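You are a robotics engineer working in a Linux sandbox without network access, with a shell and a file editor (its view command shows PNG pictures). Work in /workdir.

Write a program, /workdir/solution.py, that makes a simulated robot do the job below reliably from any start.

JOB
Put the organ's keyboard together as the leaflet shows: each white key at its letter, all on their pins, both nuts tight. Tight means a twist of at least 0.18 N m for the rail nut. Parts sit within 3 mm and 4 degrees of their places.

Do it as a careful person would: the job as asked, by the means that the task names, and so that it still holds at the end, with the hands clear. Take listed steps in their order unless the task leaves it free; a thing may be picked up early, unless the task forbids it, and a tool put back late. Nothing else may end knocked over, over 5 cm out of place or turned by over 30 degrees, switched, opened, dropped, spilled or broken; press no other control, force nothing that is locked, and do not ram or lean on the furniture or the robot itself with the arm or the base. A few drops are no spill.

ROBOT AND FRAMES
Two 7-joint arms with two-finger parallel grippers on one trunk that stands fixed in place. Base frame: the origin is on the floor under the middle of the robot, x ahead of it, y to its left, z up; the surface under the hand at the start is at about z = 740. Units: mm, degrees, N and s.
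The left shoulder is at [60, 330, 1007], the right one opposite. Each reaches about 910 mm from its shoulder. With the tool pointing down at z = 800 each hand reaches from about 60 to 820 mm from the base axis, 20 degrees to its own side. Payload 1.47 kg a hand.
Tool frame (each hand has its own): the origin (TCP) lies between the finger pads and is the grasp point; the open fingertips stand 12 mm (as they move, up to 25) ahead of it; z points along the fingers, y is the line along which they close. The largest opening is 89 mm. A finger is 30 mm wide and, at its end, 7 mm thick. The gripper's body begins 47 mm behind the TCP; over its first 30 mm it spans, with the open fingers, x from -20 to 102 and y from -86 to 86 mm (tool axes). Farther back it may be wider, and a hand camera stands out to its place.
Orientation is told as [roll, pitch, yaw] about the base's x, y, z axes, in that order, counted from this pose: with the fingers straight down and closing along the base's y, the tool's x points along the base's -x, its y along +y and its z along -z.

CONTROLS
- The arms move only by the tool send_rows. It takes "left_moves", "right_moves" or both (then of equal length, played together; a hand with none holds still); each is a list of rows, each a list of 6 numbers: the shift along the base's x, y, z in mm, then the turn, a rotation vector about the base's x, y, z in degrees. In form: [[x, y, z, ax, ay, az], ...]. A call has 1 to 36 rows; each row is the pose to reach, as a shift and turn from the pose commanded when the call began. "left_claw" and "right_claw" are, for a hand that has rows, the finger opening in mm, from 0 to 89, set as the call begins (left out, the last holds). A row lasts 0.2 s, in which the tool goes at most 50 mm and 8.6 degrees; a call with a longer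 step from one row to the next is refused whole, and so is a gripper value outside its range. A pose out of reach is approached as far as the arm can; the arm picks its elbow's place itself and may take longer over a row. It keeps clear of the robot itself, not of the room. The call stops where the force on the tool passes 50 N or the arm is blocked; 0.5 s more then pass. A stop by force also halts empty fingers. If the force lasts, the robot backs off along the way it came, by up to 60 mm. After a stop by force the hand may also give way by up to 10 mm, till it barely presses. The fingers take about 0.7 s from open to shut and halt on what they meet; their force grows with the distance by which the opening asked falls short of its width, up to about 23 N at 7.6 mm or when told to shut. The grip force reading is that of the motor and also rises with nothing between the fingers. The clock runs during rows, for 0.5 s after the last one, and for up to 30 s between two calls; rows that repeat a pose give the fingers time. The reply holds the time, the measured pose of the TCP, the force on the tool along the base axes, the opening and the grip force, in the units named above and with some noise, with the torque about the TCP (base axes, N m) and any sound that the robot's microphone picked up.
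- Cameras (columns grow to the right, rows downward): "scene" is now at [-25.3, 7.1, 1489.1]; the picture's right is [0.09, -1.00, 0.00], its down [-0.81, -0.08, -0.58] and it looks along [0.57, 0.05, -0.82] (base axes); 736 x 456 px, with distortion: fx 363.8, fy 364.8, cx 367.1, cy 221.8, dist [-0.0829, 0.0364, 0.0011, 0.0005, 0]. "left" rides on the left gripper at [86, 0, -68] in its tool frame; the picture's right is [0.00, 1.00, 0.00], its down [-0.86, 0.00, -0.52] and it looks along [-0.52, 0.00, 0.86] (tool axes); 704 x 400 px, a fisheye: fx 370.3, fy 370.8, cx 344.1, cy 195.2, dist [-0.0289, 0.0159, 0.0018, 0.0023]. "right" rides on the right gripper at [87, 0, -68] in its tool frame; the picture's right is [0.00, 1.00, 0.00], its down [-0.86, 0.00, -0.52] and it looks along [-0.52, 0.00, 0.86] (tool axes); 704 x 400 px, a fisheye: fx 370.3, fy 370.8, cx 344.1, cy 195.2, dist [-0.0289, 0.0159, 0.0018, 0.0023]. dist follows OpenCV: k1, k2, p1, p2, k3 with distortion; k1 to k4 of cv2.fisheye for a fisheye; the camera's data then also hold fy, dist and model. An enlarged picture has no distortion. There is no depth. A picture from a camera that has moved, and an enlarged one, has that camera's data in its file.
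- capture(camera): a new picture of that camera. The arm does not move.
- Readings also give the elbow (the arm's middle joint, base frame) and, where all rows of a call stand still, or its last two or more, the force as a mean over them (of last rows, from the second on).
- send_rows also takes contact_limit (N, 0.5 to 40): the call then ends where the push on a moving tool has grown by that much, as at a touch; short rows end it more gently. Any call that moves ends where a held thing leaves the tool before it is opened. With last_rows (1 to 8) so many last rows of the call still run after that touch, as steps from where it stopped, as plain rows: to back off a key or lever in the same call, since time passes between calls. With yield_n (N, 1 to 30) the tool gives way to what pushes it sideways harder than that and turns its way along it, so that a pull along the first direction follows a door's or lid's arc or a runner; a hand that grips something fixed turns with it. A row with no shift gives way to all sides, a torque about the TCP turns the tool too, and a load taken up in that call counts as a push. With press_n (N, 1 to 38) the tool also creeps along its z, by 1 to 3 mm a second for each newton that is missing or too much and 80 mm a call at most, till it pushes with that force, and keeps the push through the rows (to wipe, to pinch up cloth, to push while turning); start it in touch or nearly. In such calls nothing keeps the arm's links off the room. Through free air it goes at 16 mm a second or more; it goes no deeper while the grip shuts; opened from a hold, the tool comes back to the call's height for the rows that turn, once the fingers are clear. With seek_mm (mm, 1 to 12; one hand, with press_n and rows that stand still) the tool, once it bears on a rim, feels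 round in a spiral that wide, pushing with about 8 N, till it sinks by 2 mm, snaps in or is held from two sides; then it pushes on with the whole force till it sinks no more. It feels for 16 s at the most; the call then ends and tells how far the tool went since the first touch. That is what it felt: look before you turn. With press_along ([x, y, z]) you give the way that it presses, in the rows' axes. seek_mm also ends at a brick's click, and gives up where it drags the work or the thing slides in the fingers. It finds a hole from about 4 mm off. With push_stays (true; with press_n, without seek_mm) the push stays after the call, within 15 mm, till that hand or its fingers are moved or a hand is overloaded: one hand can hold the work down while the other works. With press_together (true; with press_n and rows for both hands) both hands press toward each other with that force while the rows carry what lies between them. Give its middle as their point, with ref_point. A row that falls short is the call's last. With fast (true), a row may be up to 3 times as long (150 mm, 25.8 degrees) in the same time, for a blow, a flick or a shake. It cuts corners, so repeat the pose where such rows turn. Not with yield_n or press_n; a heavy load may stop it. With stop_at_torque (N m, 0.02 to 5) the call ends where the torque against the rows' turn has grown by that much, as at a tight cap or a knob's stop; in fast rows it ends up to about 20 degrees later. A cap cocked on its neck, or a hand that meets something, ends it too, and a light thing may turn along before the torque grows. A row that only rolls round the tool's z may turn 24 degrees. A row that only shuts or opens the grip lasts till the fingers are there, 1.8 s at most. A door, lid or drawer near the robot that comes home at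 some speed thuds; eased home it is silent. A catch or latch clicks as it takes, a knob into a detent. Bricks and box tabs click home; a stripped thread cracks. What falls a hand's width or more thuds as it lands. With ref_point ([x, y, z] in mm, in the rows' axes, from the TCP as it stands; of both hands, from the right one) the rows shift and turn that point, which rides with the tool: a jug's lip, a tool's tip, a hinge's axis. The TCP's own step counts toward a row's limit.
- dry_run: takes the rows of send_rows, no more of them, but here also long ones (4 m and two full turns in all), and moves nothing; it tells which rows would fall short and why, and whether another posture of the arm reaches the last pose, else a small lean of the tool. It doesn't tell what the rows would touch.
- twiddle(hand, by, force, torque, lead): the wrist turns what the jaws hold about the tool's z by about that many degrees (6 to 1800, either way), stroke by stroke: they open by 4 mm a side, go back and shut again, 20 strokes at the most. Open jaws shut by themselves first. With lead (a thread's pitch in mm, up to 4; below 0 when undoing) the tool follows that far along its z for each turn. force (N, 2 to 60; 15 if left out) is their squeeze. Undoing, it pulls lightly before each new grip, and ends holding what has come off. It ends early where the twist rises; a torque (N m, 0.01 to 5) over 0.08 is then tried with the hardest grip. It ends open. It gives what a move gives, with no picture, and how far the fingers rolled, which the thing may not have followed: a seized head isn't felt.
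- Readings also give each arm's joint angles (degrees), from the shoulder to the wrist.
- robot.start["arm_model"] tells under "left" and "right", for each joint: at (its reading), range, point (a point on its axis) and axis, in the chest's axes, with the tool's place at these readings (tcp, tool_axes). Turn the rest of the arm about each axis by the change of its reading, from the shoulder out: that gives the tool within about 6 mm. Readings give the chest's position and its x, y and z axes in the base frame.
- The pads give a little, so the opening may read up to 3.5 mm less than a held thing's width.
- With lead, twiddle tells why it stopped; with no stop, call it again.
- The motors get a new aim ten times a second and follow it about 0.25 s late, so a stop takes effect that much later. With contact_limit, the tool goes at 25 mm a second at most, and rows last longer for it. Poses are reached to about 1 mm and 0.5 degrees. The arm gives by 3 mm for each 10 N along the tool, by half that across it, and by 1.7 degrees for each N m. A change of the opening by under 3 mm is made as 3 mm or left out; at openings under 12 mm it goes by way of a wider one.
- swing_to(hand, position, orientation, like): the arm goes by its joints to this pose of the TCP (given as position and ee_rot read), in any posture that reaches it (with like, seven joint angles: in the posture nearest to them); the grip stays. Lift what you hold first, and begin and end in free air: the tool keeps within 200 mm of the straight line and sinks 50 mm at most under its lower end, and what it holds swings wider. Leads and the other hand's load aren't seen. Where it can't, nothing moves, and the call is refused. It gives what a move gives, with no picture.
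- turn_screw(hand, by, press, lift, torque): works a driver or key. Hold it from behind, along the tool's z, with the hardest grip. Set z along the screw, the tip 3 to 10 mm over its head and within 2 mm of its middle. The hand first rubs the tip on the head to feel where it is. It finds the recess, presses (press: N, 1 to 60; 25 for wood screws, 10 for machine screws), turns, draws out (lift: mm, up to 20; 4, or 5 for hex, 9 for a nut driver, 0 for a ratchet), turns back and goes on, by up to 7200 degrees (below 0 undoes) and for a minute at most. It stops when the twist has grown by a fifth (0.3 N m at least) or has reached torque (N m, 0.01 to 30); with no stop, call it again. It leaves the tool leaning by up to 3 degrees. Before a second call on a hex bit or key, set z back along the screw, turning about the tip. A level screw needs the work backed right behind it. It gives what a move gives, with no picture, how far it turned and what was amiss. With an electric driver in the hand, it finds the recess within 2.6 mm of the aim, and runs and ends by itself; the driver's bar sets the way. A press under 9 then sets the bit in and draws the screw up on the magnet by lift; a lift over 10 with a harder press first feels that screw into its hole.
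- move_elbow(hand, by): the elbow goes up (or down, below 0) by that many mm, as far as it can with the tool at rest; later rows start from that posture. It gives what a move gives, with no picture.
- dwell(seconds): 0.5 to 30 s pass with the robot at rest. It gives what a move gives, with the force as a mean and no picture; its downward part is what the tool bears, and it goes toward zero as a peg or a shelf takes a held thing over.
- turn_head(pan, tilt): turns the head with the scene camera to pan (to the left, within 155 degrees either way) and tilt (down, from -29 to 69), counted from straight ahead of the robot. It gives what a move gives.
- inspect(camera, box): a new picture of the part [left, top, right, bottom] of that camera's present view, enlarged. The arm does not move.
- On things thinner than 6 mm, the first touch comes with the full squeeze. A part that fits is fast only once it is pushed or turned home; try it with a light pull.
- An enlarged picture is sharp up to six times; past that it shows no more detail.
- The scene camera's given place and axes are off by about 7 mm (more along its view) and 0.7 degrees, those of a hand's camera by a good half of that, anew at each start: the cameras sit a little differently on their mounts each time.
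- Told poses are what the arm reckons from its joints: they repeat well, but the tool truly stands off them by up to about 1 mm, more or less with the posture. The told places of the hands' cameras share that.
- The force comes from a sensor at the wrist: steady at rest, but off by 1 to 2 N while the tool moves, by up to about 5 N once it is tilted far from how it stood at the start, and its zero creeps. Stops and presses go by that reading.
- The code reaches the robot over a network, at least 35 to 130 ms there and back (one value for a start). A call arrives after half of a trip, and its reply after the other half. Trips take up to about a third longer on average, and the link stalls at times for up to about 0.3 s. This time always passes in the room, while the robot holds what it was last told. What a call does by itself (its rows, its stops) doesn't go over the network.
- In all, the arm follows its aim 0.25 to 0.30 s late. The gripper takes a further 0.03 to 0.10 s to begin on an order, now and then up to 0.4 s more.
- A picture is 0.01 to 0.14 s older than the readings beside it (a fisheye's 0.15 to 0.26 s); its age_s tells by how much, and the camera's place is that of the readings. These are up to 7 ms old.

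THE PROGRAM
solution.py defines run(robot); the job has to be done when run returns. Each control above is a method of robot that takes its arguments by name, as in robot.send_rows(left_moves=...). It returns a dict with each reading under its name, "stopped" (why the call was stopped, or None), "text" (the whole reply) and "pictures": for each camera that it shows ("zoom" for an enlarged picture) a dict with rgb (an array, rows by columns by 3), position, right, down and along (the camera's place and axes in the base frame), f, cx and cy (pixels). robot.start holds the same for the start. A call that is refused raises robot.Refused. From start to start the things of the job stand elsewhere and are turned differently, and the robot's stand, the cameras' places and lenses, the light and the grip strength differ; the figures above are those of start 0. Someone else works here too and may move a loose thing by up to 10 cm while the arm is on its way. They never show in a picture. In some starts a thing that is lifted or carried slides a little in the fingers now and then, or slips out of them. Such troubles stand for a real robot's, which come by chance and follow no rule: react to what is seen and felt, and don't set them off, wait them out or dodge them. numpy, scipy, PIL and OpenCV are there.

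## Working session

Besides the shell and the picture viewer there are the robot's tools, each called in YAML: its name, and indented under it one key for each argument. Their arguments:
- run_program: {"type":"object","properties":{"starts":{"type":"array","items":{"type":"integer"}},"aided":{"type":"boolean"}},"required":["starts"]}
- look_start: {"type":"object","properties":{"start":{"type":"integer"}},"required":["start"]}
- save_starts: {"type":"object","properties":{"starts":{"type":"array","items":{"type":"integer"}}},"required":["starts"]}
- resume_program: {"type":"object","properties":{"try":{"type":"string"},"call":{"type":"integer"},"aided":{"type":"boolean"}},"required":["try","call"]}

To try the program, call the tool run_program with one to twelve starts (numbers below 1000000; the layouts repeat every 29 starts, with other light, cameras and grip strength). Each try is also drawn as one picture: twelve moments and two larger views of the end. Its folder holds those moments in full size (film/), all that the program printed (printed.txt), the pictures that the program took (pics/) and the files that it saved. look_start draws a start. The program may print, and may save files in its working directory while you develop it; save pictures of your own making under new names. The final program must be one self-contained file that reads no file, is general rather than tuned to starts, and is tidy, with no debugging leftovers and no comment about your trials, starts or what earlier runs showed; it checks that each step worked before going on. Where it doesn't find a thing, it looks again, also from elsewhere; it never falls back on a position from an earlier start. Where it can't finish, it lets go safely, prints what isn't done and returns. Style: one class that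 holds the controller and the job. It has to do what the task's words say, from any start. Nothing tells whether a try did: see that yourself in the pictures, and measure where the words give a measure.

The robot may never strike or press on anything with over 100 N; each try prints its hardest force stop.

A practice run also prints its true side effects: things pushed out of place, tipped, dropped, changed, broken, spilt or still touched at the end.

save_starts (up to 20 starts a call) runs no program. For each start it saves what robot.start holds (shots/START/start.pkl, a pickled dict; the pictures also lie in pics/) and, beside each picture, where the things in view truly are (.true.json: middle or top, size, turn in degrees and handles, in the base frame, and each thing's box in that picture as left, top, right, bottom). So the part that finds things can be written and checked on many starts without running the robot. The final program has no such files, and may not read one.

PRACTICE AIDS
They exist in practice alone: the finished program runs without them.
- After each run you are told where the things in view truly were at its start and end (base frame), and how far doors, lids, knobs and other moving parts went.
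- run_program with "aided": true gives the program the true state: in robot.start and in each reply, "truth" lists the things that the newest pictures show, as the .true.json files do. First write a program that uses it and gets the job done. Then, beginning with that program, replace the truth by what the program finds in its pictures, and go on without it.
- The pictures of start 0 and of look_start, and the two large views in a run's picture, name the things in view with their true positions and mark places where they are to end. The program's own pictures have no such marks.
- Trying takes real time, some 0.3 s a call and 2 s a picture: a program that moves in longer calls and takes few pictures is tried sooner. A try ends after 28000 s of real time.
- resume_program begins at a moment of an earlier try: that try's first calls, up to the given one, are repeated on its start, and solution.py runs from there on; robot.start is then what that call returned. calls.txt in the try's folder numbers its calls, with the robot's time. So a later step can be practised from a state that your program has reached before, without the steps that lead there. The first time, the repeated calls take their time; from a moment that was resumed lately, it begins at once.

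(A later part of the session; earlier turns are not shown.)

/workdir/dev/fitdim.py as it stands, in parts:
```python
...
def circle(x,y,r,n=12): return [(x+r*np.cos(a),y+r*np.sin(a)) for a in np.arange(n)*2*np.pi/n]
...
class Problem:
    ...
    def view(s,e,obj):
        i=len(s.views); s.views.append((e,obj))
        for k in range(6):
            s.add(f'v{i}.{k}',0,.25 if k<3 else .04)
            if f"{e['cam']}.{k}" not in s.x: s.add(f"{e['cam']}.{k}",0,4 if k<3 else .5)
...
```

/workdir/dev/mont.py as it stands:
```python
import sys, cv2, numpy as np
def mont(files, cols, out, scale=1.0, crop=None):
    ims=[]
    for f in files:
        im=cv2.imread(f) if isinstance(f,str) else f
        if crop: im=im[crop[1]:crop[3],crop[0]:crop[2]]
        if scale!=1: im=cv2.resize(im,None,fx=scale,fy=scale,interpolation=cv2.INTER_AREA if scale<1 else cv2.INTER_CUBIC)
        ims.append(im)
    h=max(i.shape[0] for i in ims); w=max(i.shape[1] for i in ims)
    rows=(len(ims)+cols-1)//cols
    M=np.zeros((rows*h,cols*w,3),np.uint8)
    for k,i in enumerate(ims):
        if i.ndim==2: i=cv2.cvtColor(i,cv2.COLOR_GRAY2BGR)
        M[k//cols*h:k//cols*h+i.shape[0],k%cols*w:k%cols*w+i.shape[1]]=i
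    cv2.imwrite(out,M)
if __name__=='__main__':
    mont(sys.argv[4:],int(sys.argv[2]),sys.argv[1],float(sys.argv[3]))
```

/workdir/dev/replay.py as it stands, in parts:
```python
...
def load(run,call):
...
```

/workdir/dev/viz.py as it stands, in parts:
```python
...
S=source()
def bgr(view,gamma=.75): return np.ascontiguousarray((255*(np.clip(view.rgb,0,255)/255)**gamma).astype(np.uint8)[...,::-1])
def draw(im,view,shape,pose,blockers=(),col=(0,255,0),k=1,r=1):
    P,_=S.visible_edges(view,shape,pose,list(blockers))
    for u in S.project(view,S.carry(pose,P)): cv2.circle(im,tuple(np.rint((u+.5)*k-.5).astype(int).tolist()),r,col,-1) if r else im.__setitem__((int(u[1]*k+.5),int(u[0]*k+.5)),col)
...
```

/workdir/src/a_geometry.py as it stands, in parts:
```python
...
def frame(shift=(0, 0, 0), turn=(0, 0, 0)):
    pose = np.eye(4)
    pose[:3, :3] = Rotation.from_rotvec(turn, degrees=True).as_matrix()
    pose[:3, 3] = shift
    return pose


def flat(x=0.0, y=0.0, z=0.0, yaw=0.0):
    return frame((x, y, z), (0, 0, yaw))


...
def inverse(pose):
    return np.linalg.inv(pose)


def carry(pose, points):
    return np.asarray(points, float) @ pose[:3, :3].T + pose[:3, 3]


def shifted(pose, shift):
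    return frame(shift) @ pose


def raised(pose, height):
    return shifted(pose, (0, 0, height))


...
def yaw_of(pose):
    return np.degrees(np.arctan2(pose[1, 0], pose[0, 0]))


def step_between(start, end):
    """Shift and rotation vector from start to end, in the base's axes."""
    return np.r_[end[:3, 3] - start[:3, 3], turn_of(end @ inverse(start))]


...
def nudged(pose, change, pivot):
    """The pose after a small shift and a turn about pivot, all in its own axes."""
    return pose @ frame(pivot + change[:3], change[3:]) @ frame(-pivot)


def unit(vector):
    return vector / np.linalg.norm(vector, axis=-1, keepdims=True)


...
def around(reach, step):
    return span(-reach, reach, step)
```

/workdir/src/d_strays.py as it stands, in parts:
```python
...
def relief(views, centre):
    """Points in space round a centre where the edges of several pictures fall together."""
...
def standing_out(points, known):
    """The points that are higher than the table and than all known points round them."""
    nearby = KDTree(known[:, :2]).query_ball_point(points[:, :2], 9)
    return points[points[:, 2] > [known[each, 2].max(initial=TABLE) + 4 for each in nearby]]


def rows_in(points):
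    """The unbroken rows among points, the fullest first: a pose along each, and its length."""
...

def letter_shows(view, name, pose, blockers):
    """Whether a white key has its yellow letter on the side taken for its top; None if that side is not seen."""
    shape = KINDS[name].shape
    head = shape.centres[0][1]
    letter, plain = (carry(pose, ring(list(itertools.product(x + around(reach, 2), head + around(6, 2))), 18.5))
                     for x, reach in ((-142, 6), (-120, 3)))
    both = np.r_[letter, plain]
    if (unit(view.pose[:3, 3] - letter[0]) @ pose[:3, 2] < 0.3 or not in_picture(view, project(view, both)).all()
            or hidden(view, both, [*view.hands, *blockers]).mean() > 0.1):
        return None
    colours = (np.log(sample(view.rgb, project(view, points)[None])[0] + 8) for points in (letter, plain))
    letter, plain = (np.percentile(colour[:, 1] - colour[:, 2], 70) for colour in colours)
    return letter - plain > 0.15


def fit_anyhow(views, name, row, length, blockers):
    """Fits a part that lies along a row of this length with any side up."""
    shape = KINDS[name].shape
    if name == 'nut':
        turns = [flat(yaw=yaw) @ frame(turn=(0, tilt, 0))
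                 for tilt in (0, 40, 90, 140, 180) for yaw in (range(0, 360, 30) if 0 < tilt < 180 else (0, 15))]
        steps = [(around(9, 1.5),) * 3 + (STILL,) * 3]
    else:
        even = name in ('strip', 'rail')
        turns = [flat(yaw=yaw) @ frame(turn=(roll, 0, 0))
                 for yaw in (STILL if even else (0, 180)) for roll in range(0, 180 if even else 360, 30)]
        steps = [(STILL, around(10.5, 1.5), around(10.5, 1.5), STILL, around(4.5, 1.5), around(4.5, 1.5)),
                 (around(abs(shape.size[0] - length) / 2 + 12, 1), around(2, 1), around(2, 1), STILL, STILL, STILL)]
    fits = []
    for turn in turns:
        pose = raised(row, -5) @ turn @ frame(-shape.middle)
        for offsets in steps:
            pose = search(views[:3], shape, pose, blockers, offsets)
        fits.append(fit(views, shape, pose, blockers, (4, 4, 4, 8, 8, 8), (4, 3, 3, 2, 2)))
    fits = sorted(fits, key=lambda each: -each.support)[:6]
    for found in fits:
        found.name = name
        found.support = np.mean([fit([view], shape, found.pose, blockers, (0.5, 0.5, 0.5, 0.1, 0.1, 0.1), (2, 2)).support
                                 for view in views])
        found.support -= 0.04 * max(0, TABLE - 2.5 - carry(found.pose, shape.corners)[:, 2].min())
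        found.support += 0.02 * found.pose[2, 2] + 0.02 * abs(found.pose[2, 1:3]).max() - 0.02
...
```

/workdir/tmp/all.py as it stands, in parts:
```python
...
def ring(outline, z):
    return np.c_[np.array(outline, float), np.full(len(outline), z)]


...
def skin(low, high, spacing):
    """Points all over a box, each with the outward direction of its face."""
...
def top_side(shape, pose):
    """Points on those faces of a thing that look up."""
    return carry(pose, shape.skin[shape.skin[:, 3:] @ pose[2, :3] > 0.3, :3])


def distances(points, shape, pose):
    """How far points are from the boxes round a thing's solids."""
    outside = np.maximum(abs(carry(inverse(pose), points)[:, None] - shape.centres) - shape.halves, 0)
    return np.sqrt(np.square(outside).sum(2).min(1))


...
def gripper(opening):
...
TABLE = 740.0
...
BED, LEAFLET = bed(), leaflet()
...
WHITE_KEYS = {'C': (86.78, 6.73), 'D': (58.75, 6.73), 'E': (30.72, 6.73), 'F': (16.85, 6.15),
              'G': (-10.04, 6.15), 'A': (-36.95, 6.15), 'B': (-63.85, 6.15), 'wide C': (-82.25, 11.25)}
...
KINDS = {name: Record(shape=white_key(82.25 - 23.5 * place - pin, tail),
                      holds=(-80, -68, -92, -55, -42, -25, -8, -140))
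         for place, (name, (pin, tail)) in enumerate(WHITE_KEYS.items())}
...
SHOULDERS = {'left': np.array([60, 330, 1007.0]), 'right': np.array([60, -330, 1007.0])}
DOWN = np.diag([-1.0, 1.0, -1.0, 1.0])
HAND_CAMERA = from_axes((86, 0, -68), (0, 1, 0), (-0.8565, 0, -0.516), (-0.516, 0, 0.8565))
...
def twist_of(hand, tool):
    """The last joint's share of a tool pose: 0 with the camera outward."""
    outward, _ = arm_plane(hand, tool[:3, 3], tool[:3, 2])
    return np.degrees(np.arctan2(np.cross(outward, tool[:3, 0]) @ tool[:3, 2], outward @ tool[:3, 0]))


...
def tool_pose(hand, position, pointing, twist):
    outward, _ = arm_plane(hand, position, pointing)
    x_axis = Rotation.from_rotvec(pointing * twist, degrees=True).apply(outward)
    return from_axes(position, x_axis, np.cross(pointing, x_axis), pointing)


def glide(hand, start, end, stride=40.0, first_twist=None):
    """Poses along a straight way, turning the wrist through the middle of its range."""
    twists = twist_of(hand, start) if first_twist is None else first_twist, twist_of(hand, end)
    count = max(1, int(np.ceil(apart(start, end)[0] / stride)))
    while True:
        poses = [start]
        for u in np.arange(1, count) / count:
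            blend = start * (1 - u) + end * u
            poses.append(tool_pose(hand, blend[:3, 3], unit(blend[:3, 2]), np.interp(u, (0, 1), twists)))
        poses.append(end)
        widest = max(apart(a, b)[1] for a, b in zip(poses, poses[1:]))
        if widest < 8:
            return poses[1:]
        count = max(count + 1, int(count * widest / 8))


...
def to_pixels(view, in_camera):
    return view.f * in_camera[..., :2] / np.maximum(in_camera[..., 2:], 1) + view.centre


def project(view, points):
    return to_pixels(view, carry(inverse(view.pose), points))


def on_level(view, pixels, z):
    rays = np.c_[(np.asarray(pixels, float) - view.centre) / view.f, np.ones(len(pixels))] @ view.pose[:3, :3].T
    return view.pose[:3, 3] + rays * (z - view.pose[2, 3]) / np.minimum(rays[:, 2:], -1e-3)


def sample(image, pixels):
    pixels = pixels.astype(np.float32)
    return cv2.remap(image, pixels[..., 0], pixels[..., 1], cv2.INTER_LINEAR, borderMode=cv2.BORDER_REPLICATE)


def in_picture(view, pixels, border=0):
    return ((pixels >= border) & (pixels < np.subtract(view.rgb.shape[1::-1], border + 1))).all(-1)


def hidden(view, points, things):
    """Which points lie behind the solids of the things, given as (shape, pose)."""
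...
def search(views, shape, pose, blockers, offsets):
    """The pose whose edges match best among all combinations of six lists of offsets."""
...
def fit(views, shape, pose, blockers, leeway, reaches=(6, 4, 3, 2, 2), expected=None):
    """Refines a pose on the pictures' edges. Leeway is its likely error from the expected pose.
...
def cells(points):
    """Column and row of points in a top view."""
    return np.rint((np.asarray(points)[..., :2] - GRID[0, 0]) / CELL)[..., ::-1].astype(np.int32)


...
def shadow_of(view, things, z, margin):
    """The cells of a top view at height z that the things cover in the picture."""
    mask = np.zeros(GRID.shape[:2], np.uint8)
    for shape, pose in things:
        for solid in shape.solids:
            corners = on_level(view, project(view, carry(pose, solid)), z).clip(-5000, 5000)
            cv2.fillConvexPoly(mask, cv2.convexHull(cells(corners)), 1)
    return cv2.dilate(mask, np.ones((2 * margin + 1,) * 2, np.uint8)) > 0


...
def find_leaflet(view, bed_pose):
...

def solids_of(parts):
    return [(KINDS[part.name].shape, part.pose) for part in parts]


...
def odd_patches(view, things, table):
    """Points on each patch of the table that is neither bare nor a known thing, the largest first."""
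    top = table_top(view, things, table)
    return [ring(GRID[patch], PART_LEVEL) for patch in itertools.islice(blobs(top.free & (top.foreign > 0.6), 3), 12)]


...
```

```bash
cd /workdir; cat > dev/ed.py <<'E'
def sub(f,a,b,n=1):
    f='/workdir/src/'+[x for x in __import__('os').listdir('/workdir/src') if x.startswith(f)][0] if '/' not in f else f
    s=open(f).read(); assert a in s,(f,a); assert n==0 or s.count(a)==n,(f,a,s.count(a)); open(f,'w').write(s.replace(a,b))
E
cd dev; python3 - <<'E'
from ed import sub
sub('b_',"DOWN = np.diag","OTHER = {'left': 'right', 'right': 'left'}\nDOWN = np.diag")
sub('b_','''def glide(hand, start, end, stride=40.0, first_twist=None):''','''def resting(hand):
    return tool_pose(hand, SHOULDERS[hand] + (200, 0, 230), DOWN[:3, 2], 0)


def glide(hand, start, end, stride=40.0):''')
sub('b_','twist_of(hand, start) if first_twist is None else first_twist, ','twist_of(hand, start), ')
sub('d_f','''def solids_of(parts):''','''def centre_of(part):
    return carry(part.pose, KINDS[part.name].shape.middle)


def stands_on_table(pose):
    return pose[2, 2] > 0.998 and abs(pose[2, 3] - TABLE) < 4


def near_each_other(part, other):
    return distances(top_side(KINDS[part.name].shape, part.pose)[::7], KINDS[other.name].shape, other.pose).min() < 40


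def solids_of(parts):''')
sub('d_f','''            corners = on_level(view, project(view, carry(pose, solid)), z).clip(-5000, 5000)
            cv2.fillConvexPoly(mask, cv2.convexHull(cells(corners)), 1)
''','''            ahead = carry(inverse(view.pose) @ pose, solid)
            ahead = ahead[ahead[:, 2] > 10]
            if len(ahead):
                corners = on_level(view, to_pixels(view, ahead), z).clip(-5000, 5000)
                cv2.fillConvexPoly(mask, cv2.convexHull(cells(corners)), 1)
''')
s=open('../src/d_strays.py').read()
s=s[:s.index('def letter_shows')]+'''def letter_shows(view, name, pose, blockers):
    """Whether a white key has its yellow letter on the side taken for its top; None if that cannot be seen."""
    if name not in WHITE_KEYS:
        return None
    head = KINDS[name].shape.centres[0][1]
    letter, plain = (carry(pose, ring(list(itertools.product(x + around(reach, 2), head + around(6, 2))), 18.5))
                     for x, reach in ((-142, 6), (-120, 3)))
    both = np.r_[letter, plain]
    if (unit(view.pose[:3, 3] - letter[0]) @ pose[:3, 2] < 0.3 or not in_picture(view, project(view, both)).all()
            or hidden(view, both, [*view.hands, *blockers]).mean() > 0.1):
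        return None
    colours = (np.log(sample(view.rgb, project(view, points)[None])[0] + 8) for points in (letter, plain))
    letter, plain = (np.percentile(colour[:, 1] - colour[:, 2], 70) for colour in colours)
    return bool(letter - plain > 0.15)


def plainest(name, pose):
    """The plainest of the poses that pictures cannot tell from this one."""
    if name in ('strip', 'rail') and pose[2, 2] < 0:
        pose = nudged(pose, np.array([0, 0, 0, 180, 0, 0]), KINDS[name].shape.middle)
    if name == 'nut' and abs(pose[2, 2]) < 0.97:
        return pose @ flat(yaw=np.degrees(np.arctan2(pose[2, 1], pose[2, 0])))
    middle = carry(pose, KINDS[name].shape.middle)
    if pose[2, 2] > 0.97 and abs(pose[2, 0]) < 0.03 + (name == 'nut') and middle[2] < TABLE + KINDS[name].shape.middle[2] + 3:
        return flat(*middle[:2], TABLE, yaw_of(pose)) @ frame(-KINDS[name].shape.middle * (1, 1, 0))
    return pose


def agreement(views, shape, pose, blockers):
    """The support for a pose when each picture may be off by a little."""
    fits = [fit([view], shape, pose, blockers, np.repeat((0.5, 0.1), 3), (2, 2)) for view in views]
    return np.average([each.support for each in fits], weights=[each.seen + 1e-6 for each in fits])


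def refit(views, part, blockers):
    """Fits a part anew close to its last pose, whichever side is up."""
    shape, pose = KINDS[part.name].shape, part.pose
    for offsets in ((around(3, 1.5), around(4.5, 1.5), around(4.5, 1.5), STILL, STILL, STILL),
                    (around(8, 1), STILL, STILL, STILL, STILL, STILL)):
        pose = search(views, shape, pose, blockers, offsets)
    found = fit(views, shape, pose, blockers, (2, 2, 1, 1, 0.7, 2), (4, 3, 3, 2, 2), part.pose)
    return Record(name=part.name, pose=plainest(part.name, found.pose), seen=found.seen,
                  support=agreement(views, shape, found.pose, blockers))


def misgivings(views, name, pose, blockers):
    """How much speaks against a pose: it sinks into things or floats, lies askew, or shows no letter."""
    shape = KINDS[name].shape
    points = carry(pose, shape.skin[:, :3])
    core = carry(pose, shape.skin[:, :3] - 3 * shape.skin[:, 3:])
    sunk = np.any([distances(core, *thing) == 0 for thing in blockers if thing[0] is not LEAFLET], axis=0).mean()
    clear = min(points[:, 2].min() - TABLE, *(distances(points, *thing).min() for thing in blockers))
    doubt = 1.5 * sunk + 0.04 * max(0, -2.5 - clear) + 0.02 * max(0, clear - 11)
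    doubt += 0.02 * (2 - pose[2, 2] - abs(pose[2, 1:3]).max())
    shows = [letter_shows(view, name, pose, blockers) for view in views]
    return doubt + (-0.1 if True in shows else 0.3 if False in shows else 0)


def fit_anyhow(views, name, row, length, blockers):
    """Fits a part that lies along a row of this length with any side up."""
    shape = KINDS[name].shape
    if name == 'nut':
        turns = [flat(yaw=yaw) @ frame(turn=(0, tilt, 0))
                 for tilt in (0, 40, 90, 140, 180) for yaw in (range(0, 360, 30) if 0 < tilt < 180 else (0, 15))]
        steps = [(around(9, 1.5),) * 3 + (STILL,) * 3]
    else:
        even = name in ('strip', 'rail')
        turns = [flat(yaw=yaw) @ frame(turn=(roll, 0, 0))
                 for yaw in (STILL if even else (0, 180)) for roll in range(0, 180 if even else 360, 30)]
        steps = [(STILL, around(10.5, 1.5), around(10.5, 1.5), STILL, around(4.5, 1.5), around(4.5, 1.5)),
                 (around(abs(shape.size[0] - length) / 2 + 12, 1), around(2, 1), around(2, 1), STILL, STILL, STILL)]
    fits = []
    for turn in turns:
        pose = raised(row, -5) @ turn @ frame(-shape.middle)
        for offsets in steps:
            pose = search(views[:3], shape, pose, blockers, offsets)
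        fits.append(fit(views, shape, pose, blockers, np.repeat((4, 8), 3), (4, 3, 3, 2, 2)))
    fits = [Record(name=name, pose=plainest(name, each.pose),
                   support=agreement(views, shape, each.pose, blockers) - misgivings(views, name, each.pose, blockers))
            for each in sorted(fits, key=lambda each: -each.support)[:8] if each.seen > 0.5 * len(shape.points)]
    return max(fits, key=lambda each: each.support, default=Record(support=0))


def find_stray(views, names, points, things, table):
    """The part among the names that best explains points that stand out or a patch of odd colour; or None."""
    known = np.concatenate([top_side(*thing) for thing in things])
    rows = list(itertools.islice(rows_in(standing_out(points, known)), 5))
    rows += [row for patch in odd_patches(views[0], things, table)[:4] for row in itertools.islice(rows_in(patch), 1)]
    trials = [(length / KINDS[name].shape.size[0], name, row, length) for row, length in rows for name in set(names)
              if 0.35 * KINDS[name].shape.size[0] < length < KINDS[name].shape.size[0] + 32]
    best = None
    for share, name, row, length in sorted(trials, key=lambda trial: max(0, 0.85 - trial[0])):
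        handicap = 0.5 * max(0, 0.8 - share)
        if best and (best.support > 0.9 - handicap or best.support > 0.72 and len(set(names)) == 1):
            break
        found = fit_anyhow(views, name, row, length, things)
        found.support -= handicap
        if found.support > (best.support if best else 0.48):
            best = found
    return best
'''
open('../src/d_strays.py','w').write(s)
E
cat > s4.py <<'E'
from viz import *
import os,itertools
files=sorted(glob.glob('/workdir/runs/022_*/scan_*.pkl')); found={}
old=S.fit_anyhow
def fa(*a):
    r=old(*a); log.append((round(a[3]),round(float(r.support),2))); return r
S.fit_anyhow=fa
for f in files:
    log=[]; d=pickle.load(open(f,'rb')); st=d['state']; t=time.time(); run=f[14:].split('/')[0]; views=d['views'][1:]
    for v in views: v.hands=[(S.gripper(89),v.tool)]; v.rgb=v.rgb.astype(np.float32)
    h=d['head']; h.hands=(); h.rgb=h.rgb.astype(np.float32); lf=S.find_leaflet(h,st['bed'])
    P=S.relief(views,d['centre']); parts=st['fitted']+st['loose']+found.setdefault(run,[]); known=[(S.BED,st['bed']),(S.LEAFLET,lf)]+S.solids_of(parts)
    name=d['name']; shape=S.KINDS[name].shape
    sup=[]
    for p in st['loose']:
        if np.linalg.norm(S.centre_of(p)-d['centre'])<190:
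            r=S.refit(views,p,[k for k in known if k[1] is not p.pose]); sup.append(f"{r.support:.2f}/{r.seen/len(S.KINDS[p.name].shape.points):.1f}{'' if S.stands_on_table(r.pose) else '!'}")
    b=S.find_stray(views,[name],P,known,st['table'])
    print(f[18:],name,[len(p) for p in S.odd_patches(views[0],known,st['table'])][:4],[len(p) for p in S.odd_patches(h,known,st['table'])][:7],log,b and (S.centre_of(b).round().astype(int).tolist(),b.pose[2,:3].round(1).tolist(),round(float(b.support),2)),f'{time.time()-t:.0f}s',*sup,flush=True)
    if b: found[run].append(b)
E
timeout 570 python3 s4.py
```

```text
start17/scan_0.pkl rail [326, 55, 33, 9] [968, 281, 144, 12] [(267, 0.77)] ([581, -176, 767], [0.0, -1.0, 0.0], 0.77) 8s 0.71/2.8 0.80/1.9 0.84/2.8 0.66/3.0
start17/scan_1.pkl strip [149, 52, 22, 14] [956, 174] [(222, 0.54), (162, 0.11), (141, -0.03), (123, -0.07), (99, -0.01)] ([589, 16, 769], [0.2, -1.0, 0.1], 0.54) 23s 0.85/2.3 0.82/2.4
start17/scan_5.pkl nut [320, 21, 18] [978, 637, 518, 508, 21] [(26, 0.56), (45, 0.16), (16, 0.55)] ([566, -234, 751], [1.0, -0.0, 0.1], 0.56) 18s 0.91/2.6 0.83/2.5 0.72/2.8
start3/scan_0.pkl black [251, 108] [862, 501] [(122, 0.81)] ([408, 178, 745], [0.0, -1.0, 0.0], 0.81) 14s 0.79/2.6
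start3/scan_1.pkl black [] [857] [(122, 0.74)] ([609, 72, 794], [0.0, 0.0, 1.0], 0.74) 14s
start3/scan_2.pkl black [251, 73] [867, 321, 86] [(122, 0.67), (58, 0.51), (55, 0.12)] ([460, 100, 763], [0.3, -1.0, 0.0], 0.67) 43s 0.68/2.6
start8/scan_0.pkl black [] [998, 357, 140, 46, 16, 15, 9] [(123, 0.7)] ([431, 241, 744], [0.0, 1.0, 0.0], 0.7) 15s 0.77/2.6
start8/scan_1.pkl strip [] [1026, 647, 163, 55, 47] [(222, 0.72)] ([808, 183, 744], [0.0, 1.0, 0.1], 0.72) 6s
start8/scan_2.pkl rail [539, 141] [1007, 791, 134, 48, 37, 12, 9] [(255, 0.92)] ([661, -103, 746], [0.0, 0.0, 1.0], 0.92) 7s 0.70/3.1 0.74/2.9 0.84/2.1
start8/scan_3.pkl black [412, 48, 9] [987, 219, 96, 19, 15] [(122, 0.75)] ([604, -23, 745], [-0.0, -1.0, -0.0], 0.75) 16s 0.76/2.8 0.85/2.1
start8/scan_5.pkl nut [24, 21] [995, 124, 20, 19, 19, 12, 9] [(19, 0.75)] ([636, -93, 748], [0.0, 0.0, 1.0], 0.73) 9s 0.70/2.8 0.81/2.1
start8/scan_6.pkl nut [] [988, 168, 25, 15, 12, 12] [(25, 0.68)] ([591, 100, 787], [0.0, 0.0, 1.0], 0.68) 9s 0.80/2.7
start9/scan_0.pkl strip [355, 283, 16] [1225, 573, 181, 43, 28, 21, 20] [(224, 0.79)] ([630, 401, 760], [-0.1, -1.0, 0.0], 0.79) 7s 0.72/2.9 0.95/2.7 0.87/2.9 0.71/2.9
start9/scan_1.pkl rail [24] [1340, 337, 49, 47, 21, 15, 12] [(235, 0.41), (118, -0.14)] None 13s 0.80/1.9
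start9/scan_3.pkl wide C [253, 178, 157, 113] [1335, 584, 337, 307, 193, 88, 44] [(176, 0.93)] ([590, 514, 774], [0.2, 0.0, 1.0], 0.93) 21s 0.61/2.8 0.81/2.0
start9/scan_4.pkl black [90, 83, 55] [1279, 585, 336, 280, 158, 15, 9] [(107, 0.36), (90, -0.29), (78, 0.19), (48, 0.31), (47, -0.07)] None 62s
start9/scan_5.pkl nut [379, 225, 109, 12] [1327, 585, 339, 280, 106, 89, 42] [(43, 0.74)] ([746, -182, 748], [0.0, 0.0, 1.0], 0.74) 9s 0.78/3.0 0.73/2.9 0.39/3.0 0.61/2.1
start9/scan_6.pkl nut [215, 117, 112, 28] [1363, 584, 339, 279, 145, 77, 22] [(30, 0.68), (42, 0.25), (19, 0.68)] ([523, 186, 749], [0.0, -0.0, -1.0], 0.68) 18s 0.78/2.5
```

```bash
cd /workdir/dev; cat > s5.py <<'E'
from viz import *
ims=[]
old=S.fit_anyhow; om=S.misgivings
def mg(views,name,pose,b):
    r=om(views,name,pose,b); print('    ',S.carry(pose,S.KINDS[name].shape.middle).round(),pose[2,:3].round(2),round(S.agreement(views,S.KINDS[name].shape,pose,b),2),round(r,2)); return r
S.misgivings=mg
import itertools
for f in ('start9/scan_1','start9/scan_4'):
    d=pickle.load(open(f'/workdir/runs/022_{f}.pkl','rb')); st=d['state']; views=d['views'][1:]
    for v in views: v.hands=[(S.gripper(89),v.tool)]; v.rgb=v.rgb.astype(np.float32)
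    P=S.relief(views,d['centre']); known=[(S.BED,st['bed']),(S.LEAFLET,st['leaflet'])]+S.solids_of(st['fitted']+st['loose'])
    U=S.standing_out(P,np.concatenate([S.top_side(*k) for k in known])); name=d['name']
    for row,l in itertools.islice(S.rows_in(U),3):
        print(f,row[:3,3].round(),row[:3,0].round(2),round(l))
        if .8*S.KINDS[name].shape.size[0]<l<S.KINDS[name].shape.size[0]+32: b=S.fit_anyhow(views,name,row,l,known)
    for v in views[:2]:
        im=bgr(v,.55); draw(im,v,S.KINDS[name].shape,b.pose,known,r=0)
        if v is views[1]:
            for u in S.project(v,U): cv2.circle(im,(int(u[0]),int(u[1])),1,(0,255,255),-1)
        ims.append(im[100:560])
mont(ims,2,'/workdir/tmp/m.png')
E
python3 s5.py
```

```text
start9/scan_1 [672. 176. 791.] [-0.32  0.95 -0.  ] 235
     [672. 177. 782.] [ 0.07  1.   -0.01] 0.5 0.23
     [664. 189. 788.] [ 0.07  0.92 -0.38] 0.39 0.15
     [667. 184. 791.] [ 0.01 -0.    1.  ] 0.34 0.0
     [673. 185. 788.] [0.04 0.92 0.39] 0.35 0.1
     [672. 188. 783.] [ 0.03  0.56 -0.83] 0.32 0.19
     [666. 191. 779.] [0.01 0.46 0.89] 0.29 0.25
start9/scan_1 [671. 336. 772.] [-0.65  0.76 -0.02] 72
start9/scan_1 [767. 127. 756.] [ 0. -1. -0.] 118
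start9/scan_4 [672. 168. 794.] [-0.33  0.94 -0.03] 213
start9/scan_4 [546.  58. 760.] [ 0.77 -0.61  0.2 ] 107
     [550.  50. 756.] [ 0.19  0.91 -0.37] 0.52 0.16
     [550.  51. 754.] [ 0.21  0.98 -0.05] 0.45 0.16
     [555.  54. 751.] [ 0.2  -0.36 -0.91] 0.42 0.83
     [549.  49. 752.] [0.19 0.95 0.25] 0.41 0.42
     [556.  54. 751.] [-0.19  0.41 -0.89] 0.37 0.76
     [550.  49. 753.] [-0.2  -0.98  0.02] 0.36 0.24
     [546.  51. 749.] [-0.17 -0.93  0.32] 0.32 0.63
     [557.  55. 749.] [ 0.19  0.02 -0.98] 0.3 0.86
start9/scan_4 [ 689. -108.  792.] [ 0.9  -0.   -0.44] 78
```

View /workdir/tmp/m.png

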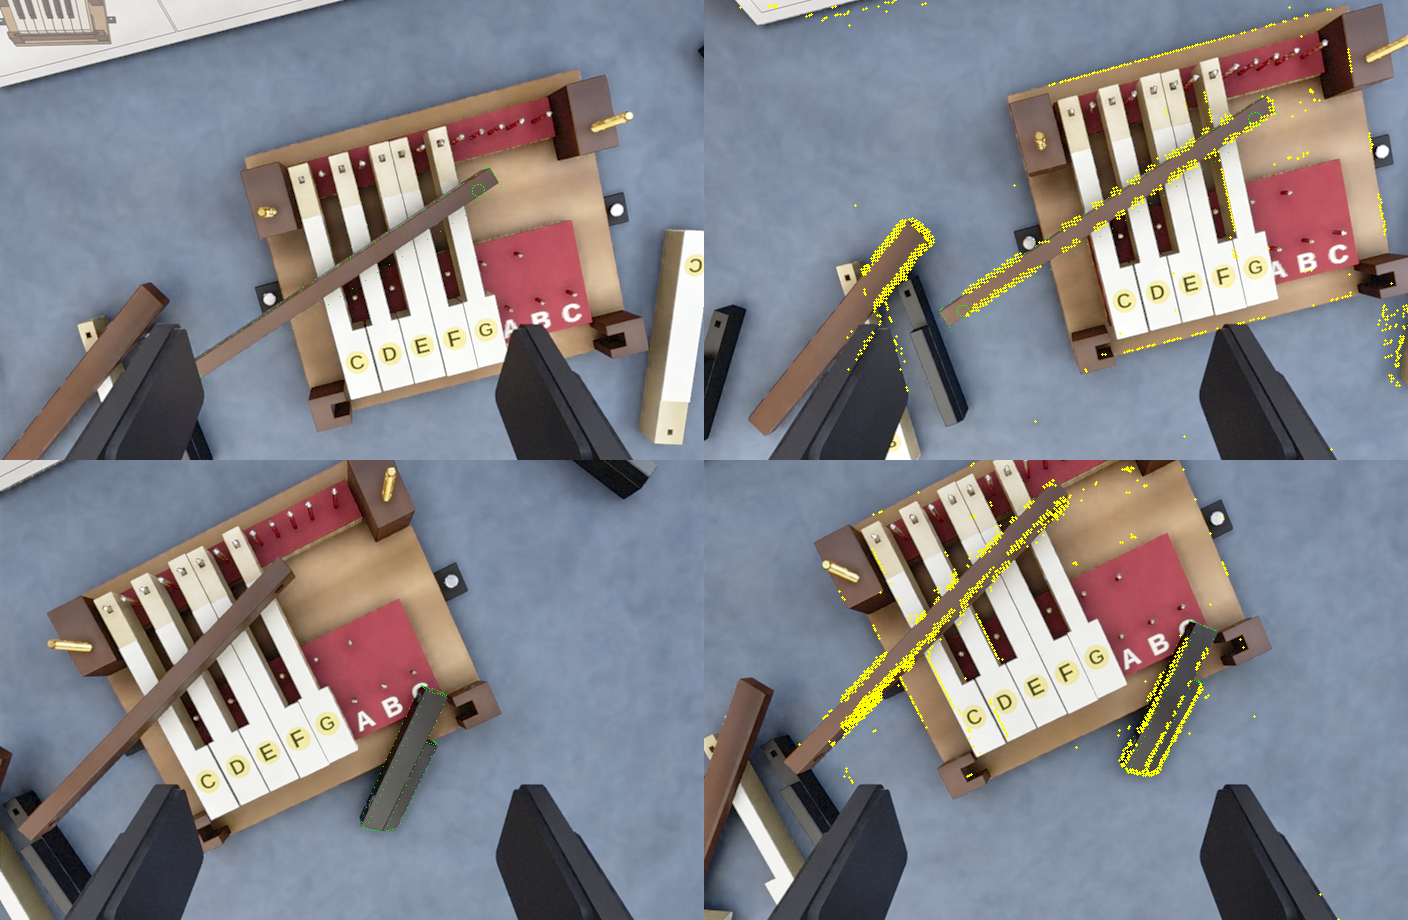

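```bash
cd /workdir/dev; cat > s6.py <<'E'
from viz import *
import itertools
d=pickle.load(open(f'/workdir/runs/022_start9/scan_1.pkl','rb')); st=d['state']; views=d['views'][1:]
for v in views: v.hands=[(S.gripper(89),v.tool)]; v.rgb=v.rgb.astype(np.float32)
known=[(S.BED,st['bed']),(S.LEAFLET,st['leaflet'])]+S.solids_of(st['fitted']+st['loose']); sh=S.KINDS['rail'].shape
P=S.relief(views,d['centre']); U=S.standing_out(P,np.concatenate([S.top_side(*k) for k in known])); row,l=next(S.rows_in(U))
print(row.round(2)); Q=S.carry(S.inverse(row),U); Q=Q[(abs(Q[:,1])<17)&(abs(Q[:,0])<130)]; print(np.histogram(Q[:,2],np.arange(-18,19,3))[0])
for dz in range(-12,7,3):
    p=S.raised(row,dz)@S.frame(turn=(90,0,0))@S.frame(-sh.middle)
    p=S.search(views,sh,p,known,(S.around(20,2),S.STILL,S.around(8,1),S.STILL,S.around(2,.5),S.around(3,1)))
    r=S.fit(views,sh,p,known,(4,1,4,2,2,2),(4,3,3,2,2)); print(dz,S.carry(r.pose,sh.middle).round(1),r.pose[2,:3].round(2),round(r.support,2),round(S.agreement(views,sh,r.pose,known),2),round(S.misgivings(views,'rail',r.pose,known),2))
for v in views:
    r=S.fit([v],S.BED,st['bed'],known[1:],(3,3,3,.5,.5,.5)); print(S.step_between(st['bed'],r.pose),r.support)
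E
python3 s6.py
```

```text
[[ -0.32  -0.95  -0.   671.74]
 [  0.95  -0.32   0.   175.86]
 [ -0.     0.     1.   791.43]
 [  0.     0.     0.     1.  ]]
[  0   0   0  16  35 149 143  30   1   0   0   0]
-12 [670.2 184.  781.5] [-0.04  1.   -0.02] 0.5 0.54 0.18
-9 [670.2 184.3 785.5] [-0.    1.   -0.01] 0.63 0.66 0.1
-6 [670.  184.8 787.6] [ 0.01  1.   -0.  ] 0.7 0.72 0.06
-3 [669.9 184.9 787.9] [ 0.  1. -0.] 0.71 0.72 0.06
0 [669.8 184.9 788.9] [0.01 1.   0.01] 0.7 0.71 0.05
3 [670.4 183.4 792. ] [-0.01  1.    0.01] 0.52 0.58 0.02
6 [670.2 184.4 795. ] [-0.05  1.    0.01] 0.49 0.53 0.02
[ 0.38  0.81 -0.02  0.07 -0.22  0.08] 0.7845728156480921
[ 0.02  0.87 -0.51  0.16 -0.11  0.06] 0.8079108473000659
[ 0.11  0.63 -0.59  0.09 -0.09  0.09] 0.797067088410911
[ 0.37  0.64 -0.13  0.06 -0.13  0.11] 0.8311957607033785
```

```bash
cd /workdir/dev; python3 - <<'E'
from ed import sub
sub('d_s','''    fits = []
    for turn in turns:
        pose = raised(row, -5) @ turn @ frame(-shape.middle)
        for offsets in steps:
            pose = search(views[:3], shape, pose, blockers, offsets)
        fits.append(fit(views, shape, pose, blockers, np.repeat((4, 8), 3), (4, 3, 3, 2, 2)))
    fits = [Record(name=name, pose=plainest(name, each.pose),
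                   support=agreement(views, shape, each.pose, blockers) - misgivings(views, name, each.pose, blockers))
            for each in sorted(fits, key=lambda each: -each.support)[:8] if each.seen > 0.5 * len(shape.points)]
    return max(fits, key=lambda each: each.support, default=Record(support=0))
''','''
    def best_from(poses, count):
        fits = [fit(views, shape, pose, blockers, np.repeat((4, 8), 3), (4, 3, 3, 2, 2)) for pose in poses]
        fits = sorted((each for each in fits if each.seen > 0.5 * len(shape.points)), key=lambda each: -each.support)
        for each in fits[:count]:
            each.support = agreement(views, shape, each.pose, blockers) - misgivings(views, name, each.pose, blockers)
        return sorted(fits[:count], key=lambda each: -each.support)

    poses = [raised(row, -5) @ turn @ frame(-shape.middle) for turn in turns]
    for offsets in steps:
        poses = [search(views[:3], shape, pose, blockers, offsets) for pose in poses]
    fits = best_from(poses, 8)
    for found in [each for each in fits[:3] if each.support > max(0.2, fits[0].support - 0.15)]:
        sights = unit(np.mean([view.pose[:3, 3] for view in views], axis=0) - carry(found.pose, shape.middle))
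        fits += best_from([shifted(found.pose, nearer * sights) for nearer in (-7, -3.5, 3.5, 7)]
                          + [nudged(found.pose, np.array([0, 0, 0, roll, 0, 0]), shape.middle) for roll in (-15, 15)], 2)
    best = max(fits, key=lambda each: each.support, default=Record(pose=row, support=0))
    return Record(name=name, pose=plainest(name, best.pose), support=best.support)
''')
E
sed -i "s/,\[len(p) for p in S.odd_patches(views\[0\].*\[:7\],log/,log/; s/,\*sup,flush/,flush/" s4.py; timeout 580 python3 s4.py
```

```text
start17/scan_0.pkl rail [(267, 0.78)] ([581, -176, 766], [0.0, -1.0, 0.0], 0.78) 8s
start17/scan_1.pkl strip [(222, 0.59), (142, -0.08), (123, -0.07), (112, -0.5), (94, -0.2)] ([589, 16, 769], [-0.2, 0.9, 0.3], 0.59) 23s
start17/scan_5.pkl nut [(26, 0.6), (45, 0.16), (16, 0.56)] ([567, -234, 754], [1.0, -0.0, 0.0], 0.6) 20s
start3/scan_0.pkl black [(122, 0.81)] ([408, 178, 745], [0.0, -1.0, 0.0], 0.81) 15s
start3/scan_1.pkl black [(122, 0.74)] ([609, 72, 793], [0.0, -0.0, 1.0], 0.74) 16s
start3/scan_2.pkl black [(122, 0.71), (69, 0.15), (58, 0.69)] ([460, 100, 763], [0.3, -0.9, 0.1], 0.71) 38s
start8/scan_0.pkl black [(123, 0.73)] ([431, 240, 745], [0.0, 1.0, 0.0], 0.73) 13s
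start8/scan_1.pkl strip [(222, 0.72)] ([808, 183, 744], [0.0, 1.0, 0.1], 0.72) 5s
start8/scan_2.pkl rail [(255, 0.92)] ([661, -103, 746], [0.0, 0.0, 1.0], 0.92) 6s
start8/scan_3.pkl black [(122, 0.75)] ([604, -23, 745], [-0.0, -1.0, -0.0], 0.75) 13s
start8/scan_5.pkl nut [(19, 0.75)] ([636, -93, 748], [0.0, 0.0, 1.0], 0.73) 8s
start8/scan_6.pkl nut [(25, 0.68)] ([591, 100, 787], [0.0, 0.0, 1.0], 0.68) 8s
start9/scan_0.pkl strip [(224, 0.8)] ([630, 401, 760], [-0.1, -1.0, 0.0], 0.8) 7s
start9/scan_1.pkl rail [(235, 0.61), (118, -0.14)] ([670, 184, 789], [-0.0, -1.0, 0.0], 0.61) 13s
start9/scan_3.pkl wide C [(176, 0.93)] ([590, 514, 774], [0.2, 0.0, 1.0], 0.93) 19s
start9/scan_4.pkl black [(107, 0.78)] ([550, 51, 757], [0.2, 1.0, -0.2], 0.78) 12s
start9/scan_5.pkl nut [(43, 0.74)] ([746, -182, 748], [0.0, 0.0, 1.0], 0.74) 8s
start9/scan_6.pkl nut [(30, 0.68), (47, 0.23), (43, 0.27), (42, 0.26), (19, 0.68)] ([523, 186, 750], [0.0, 0.0, -1.0], 0.68) 33s
```

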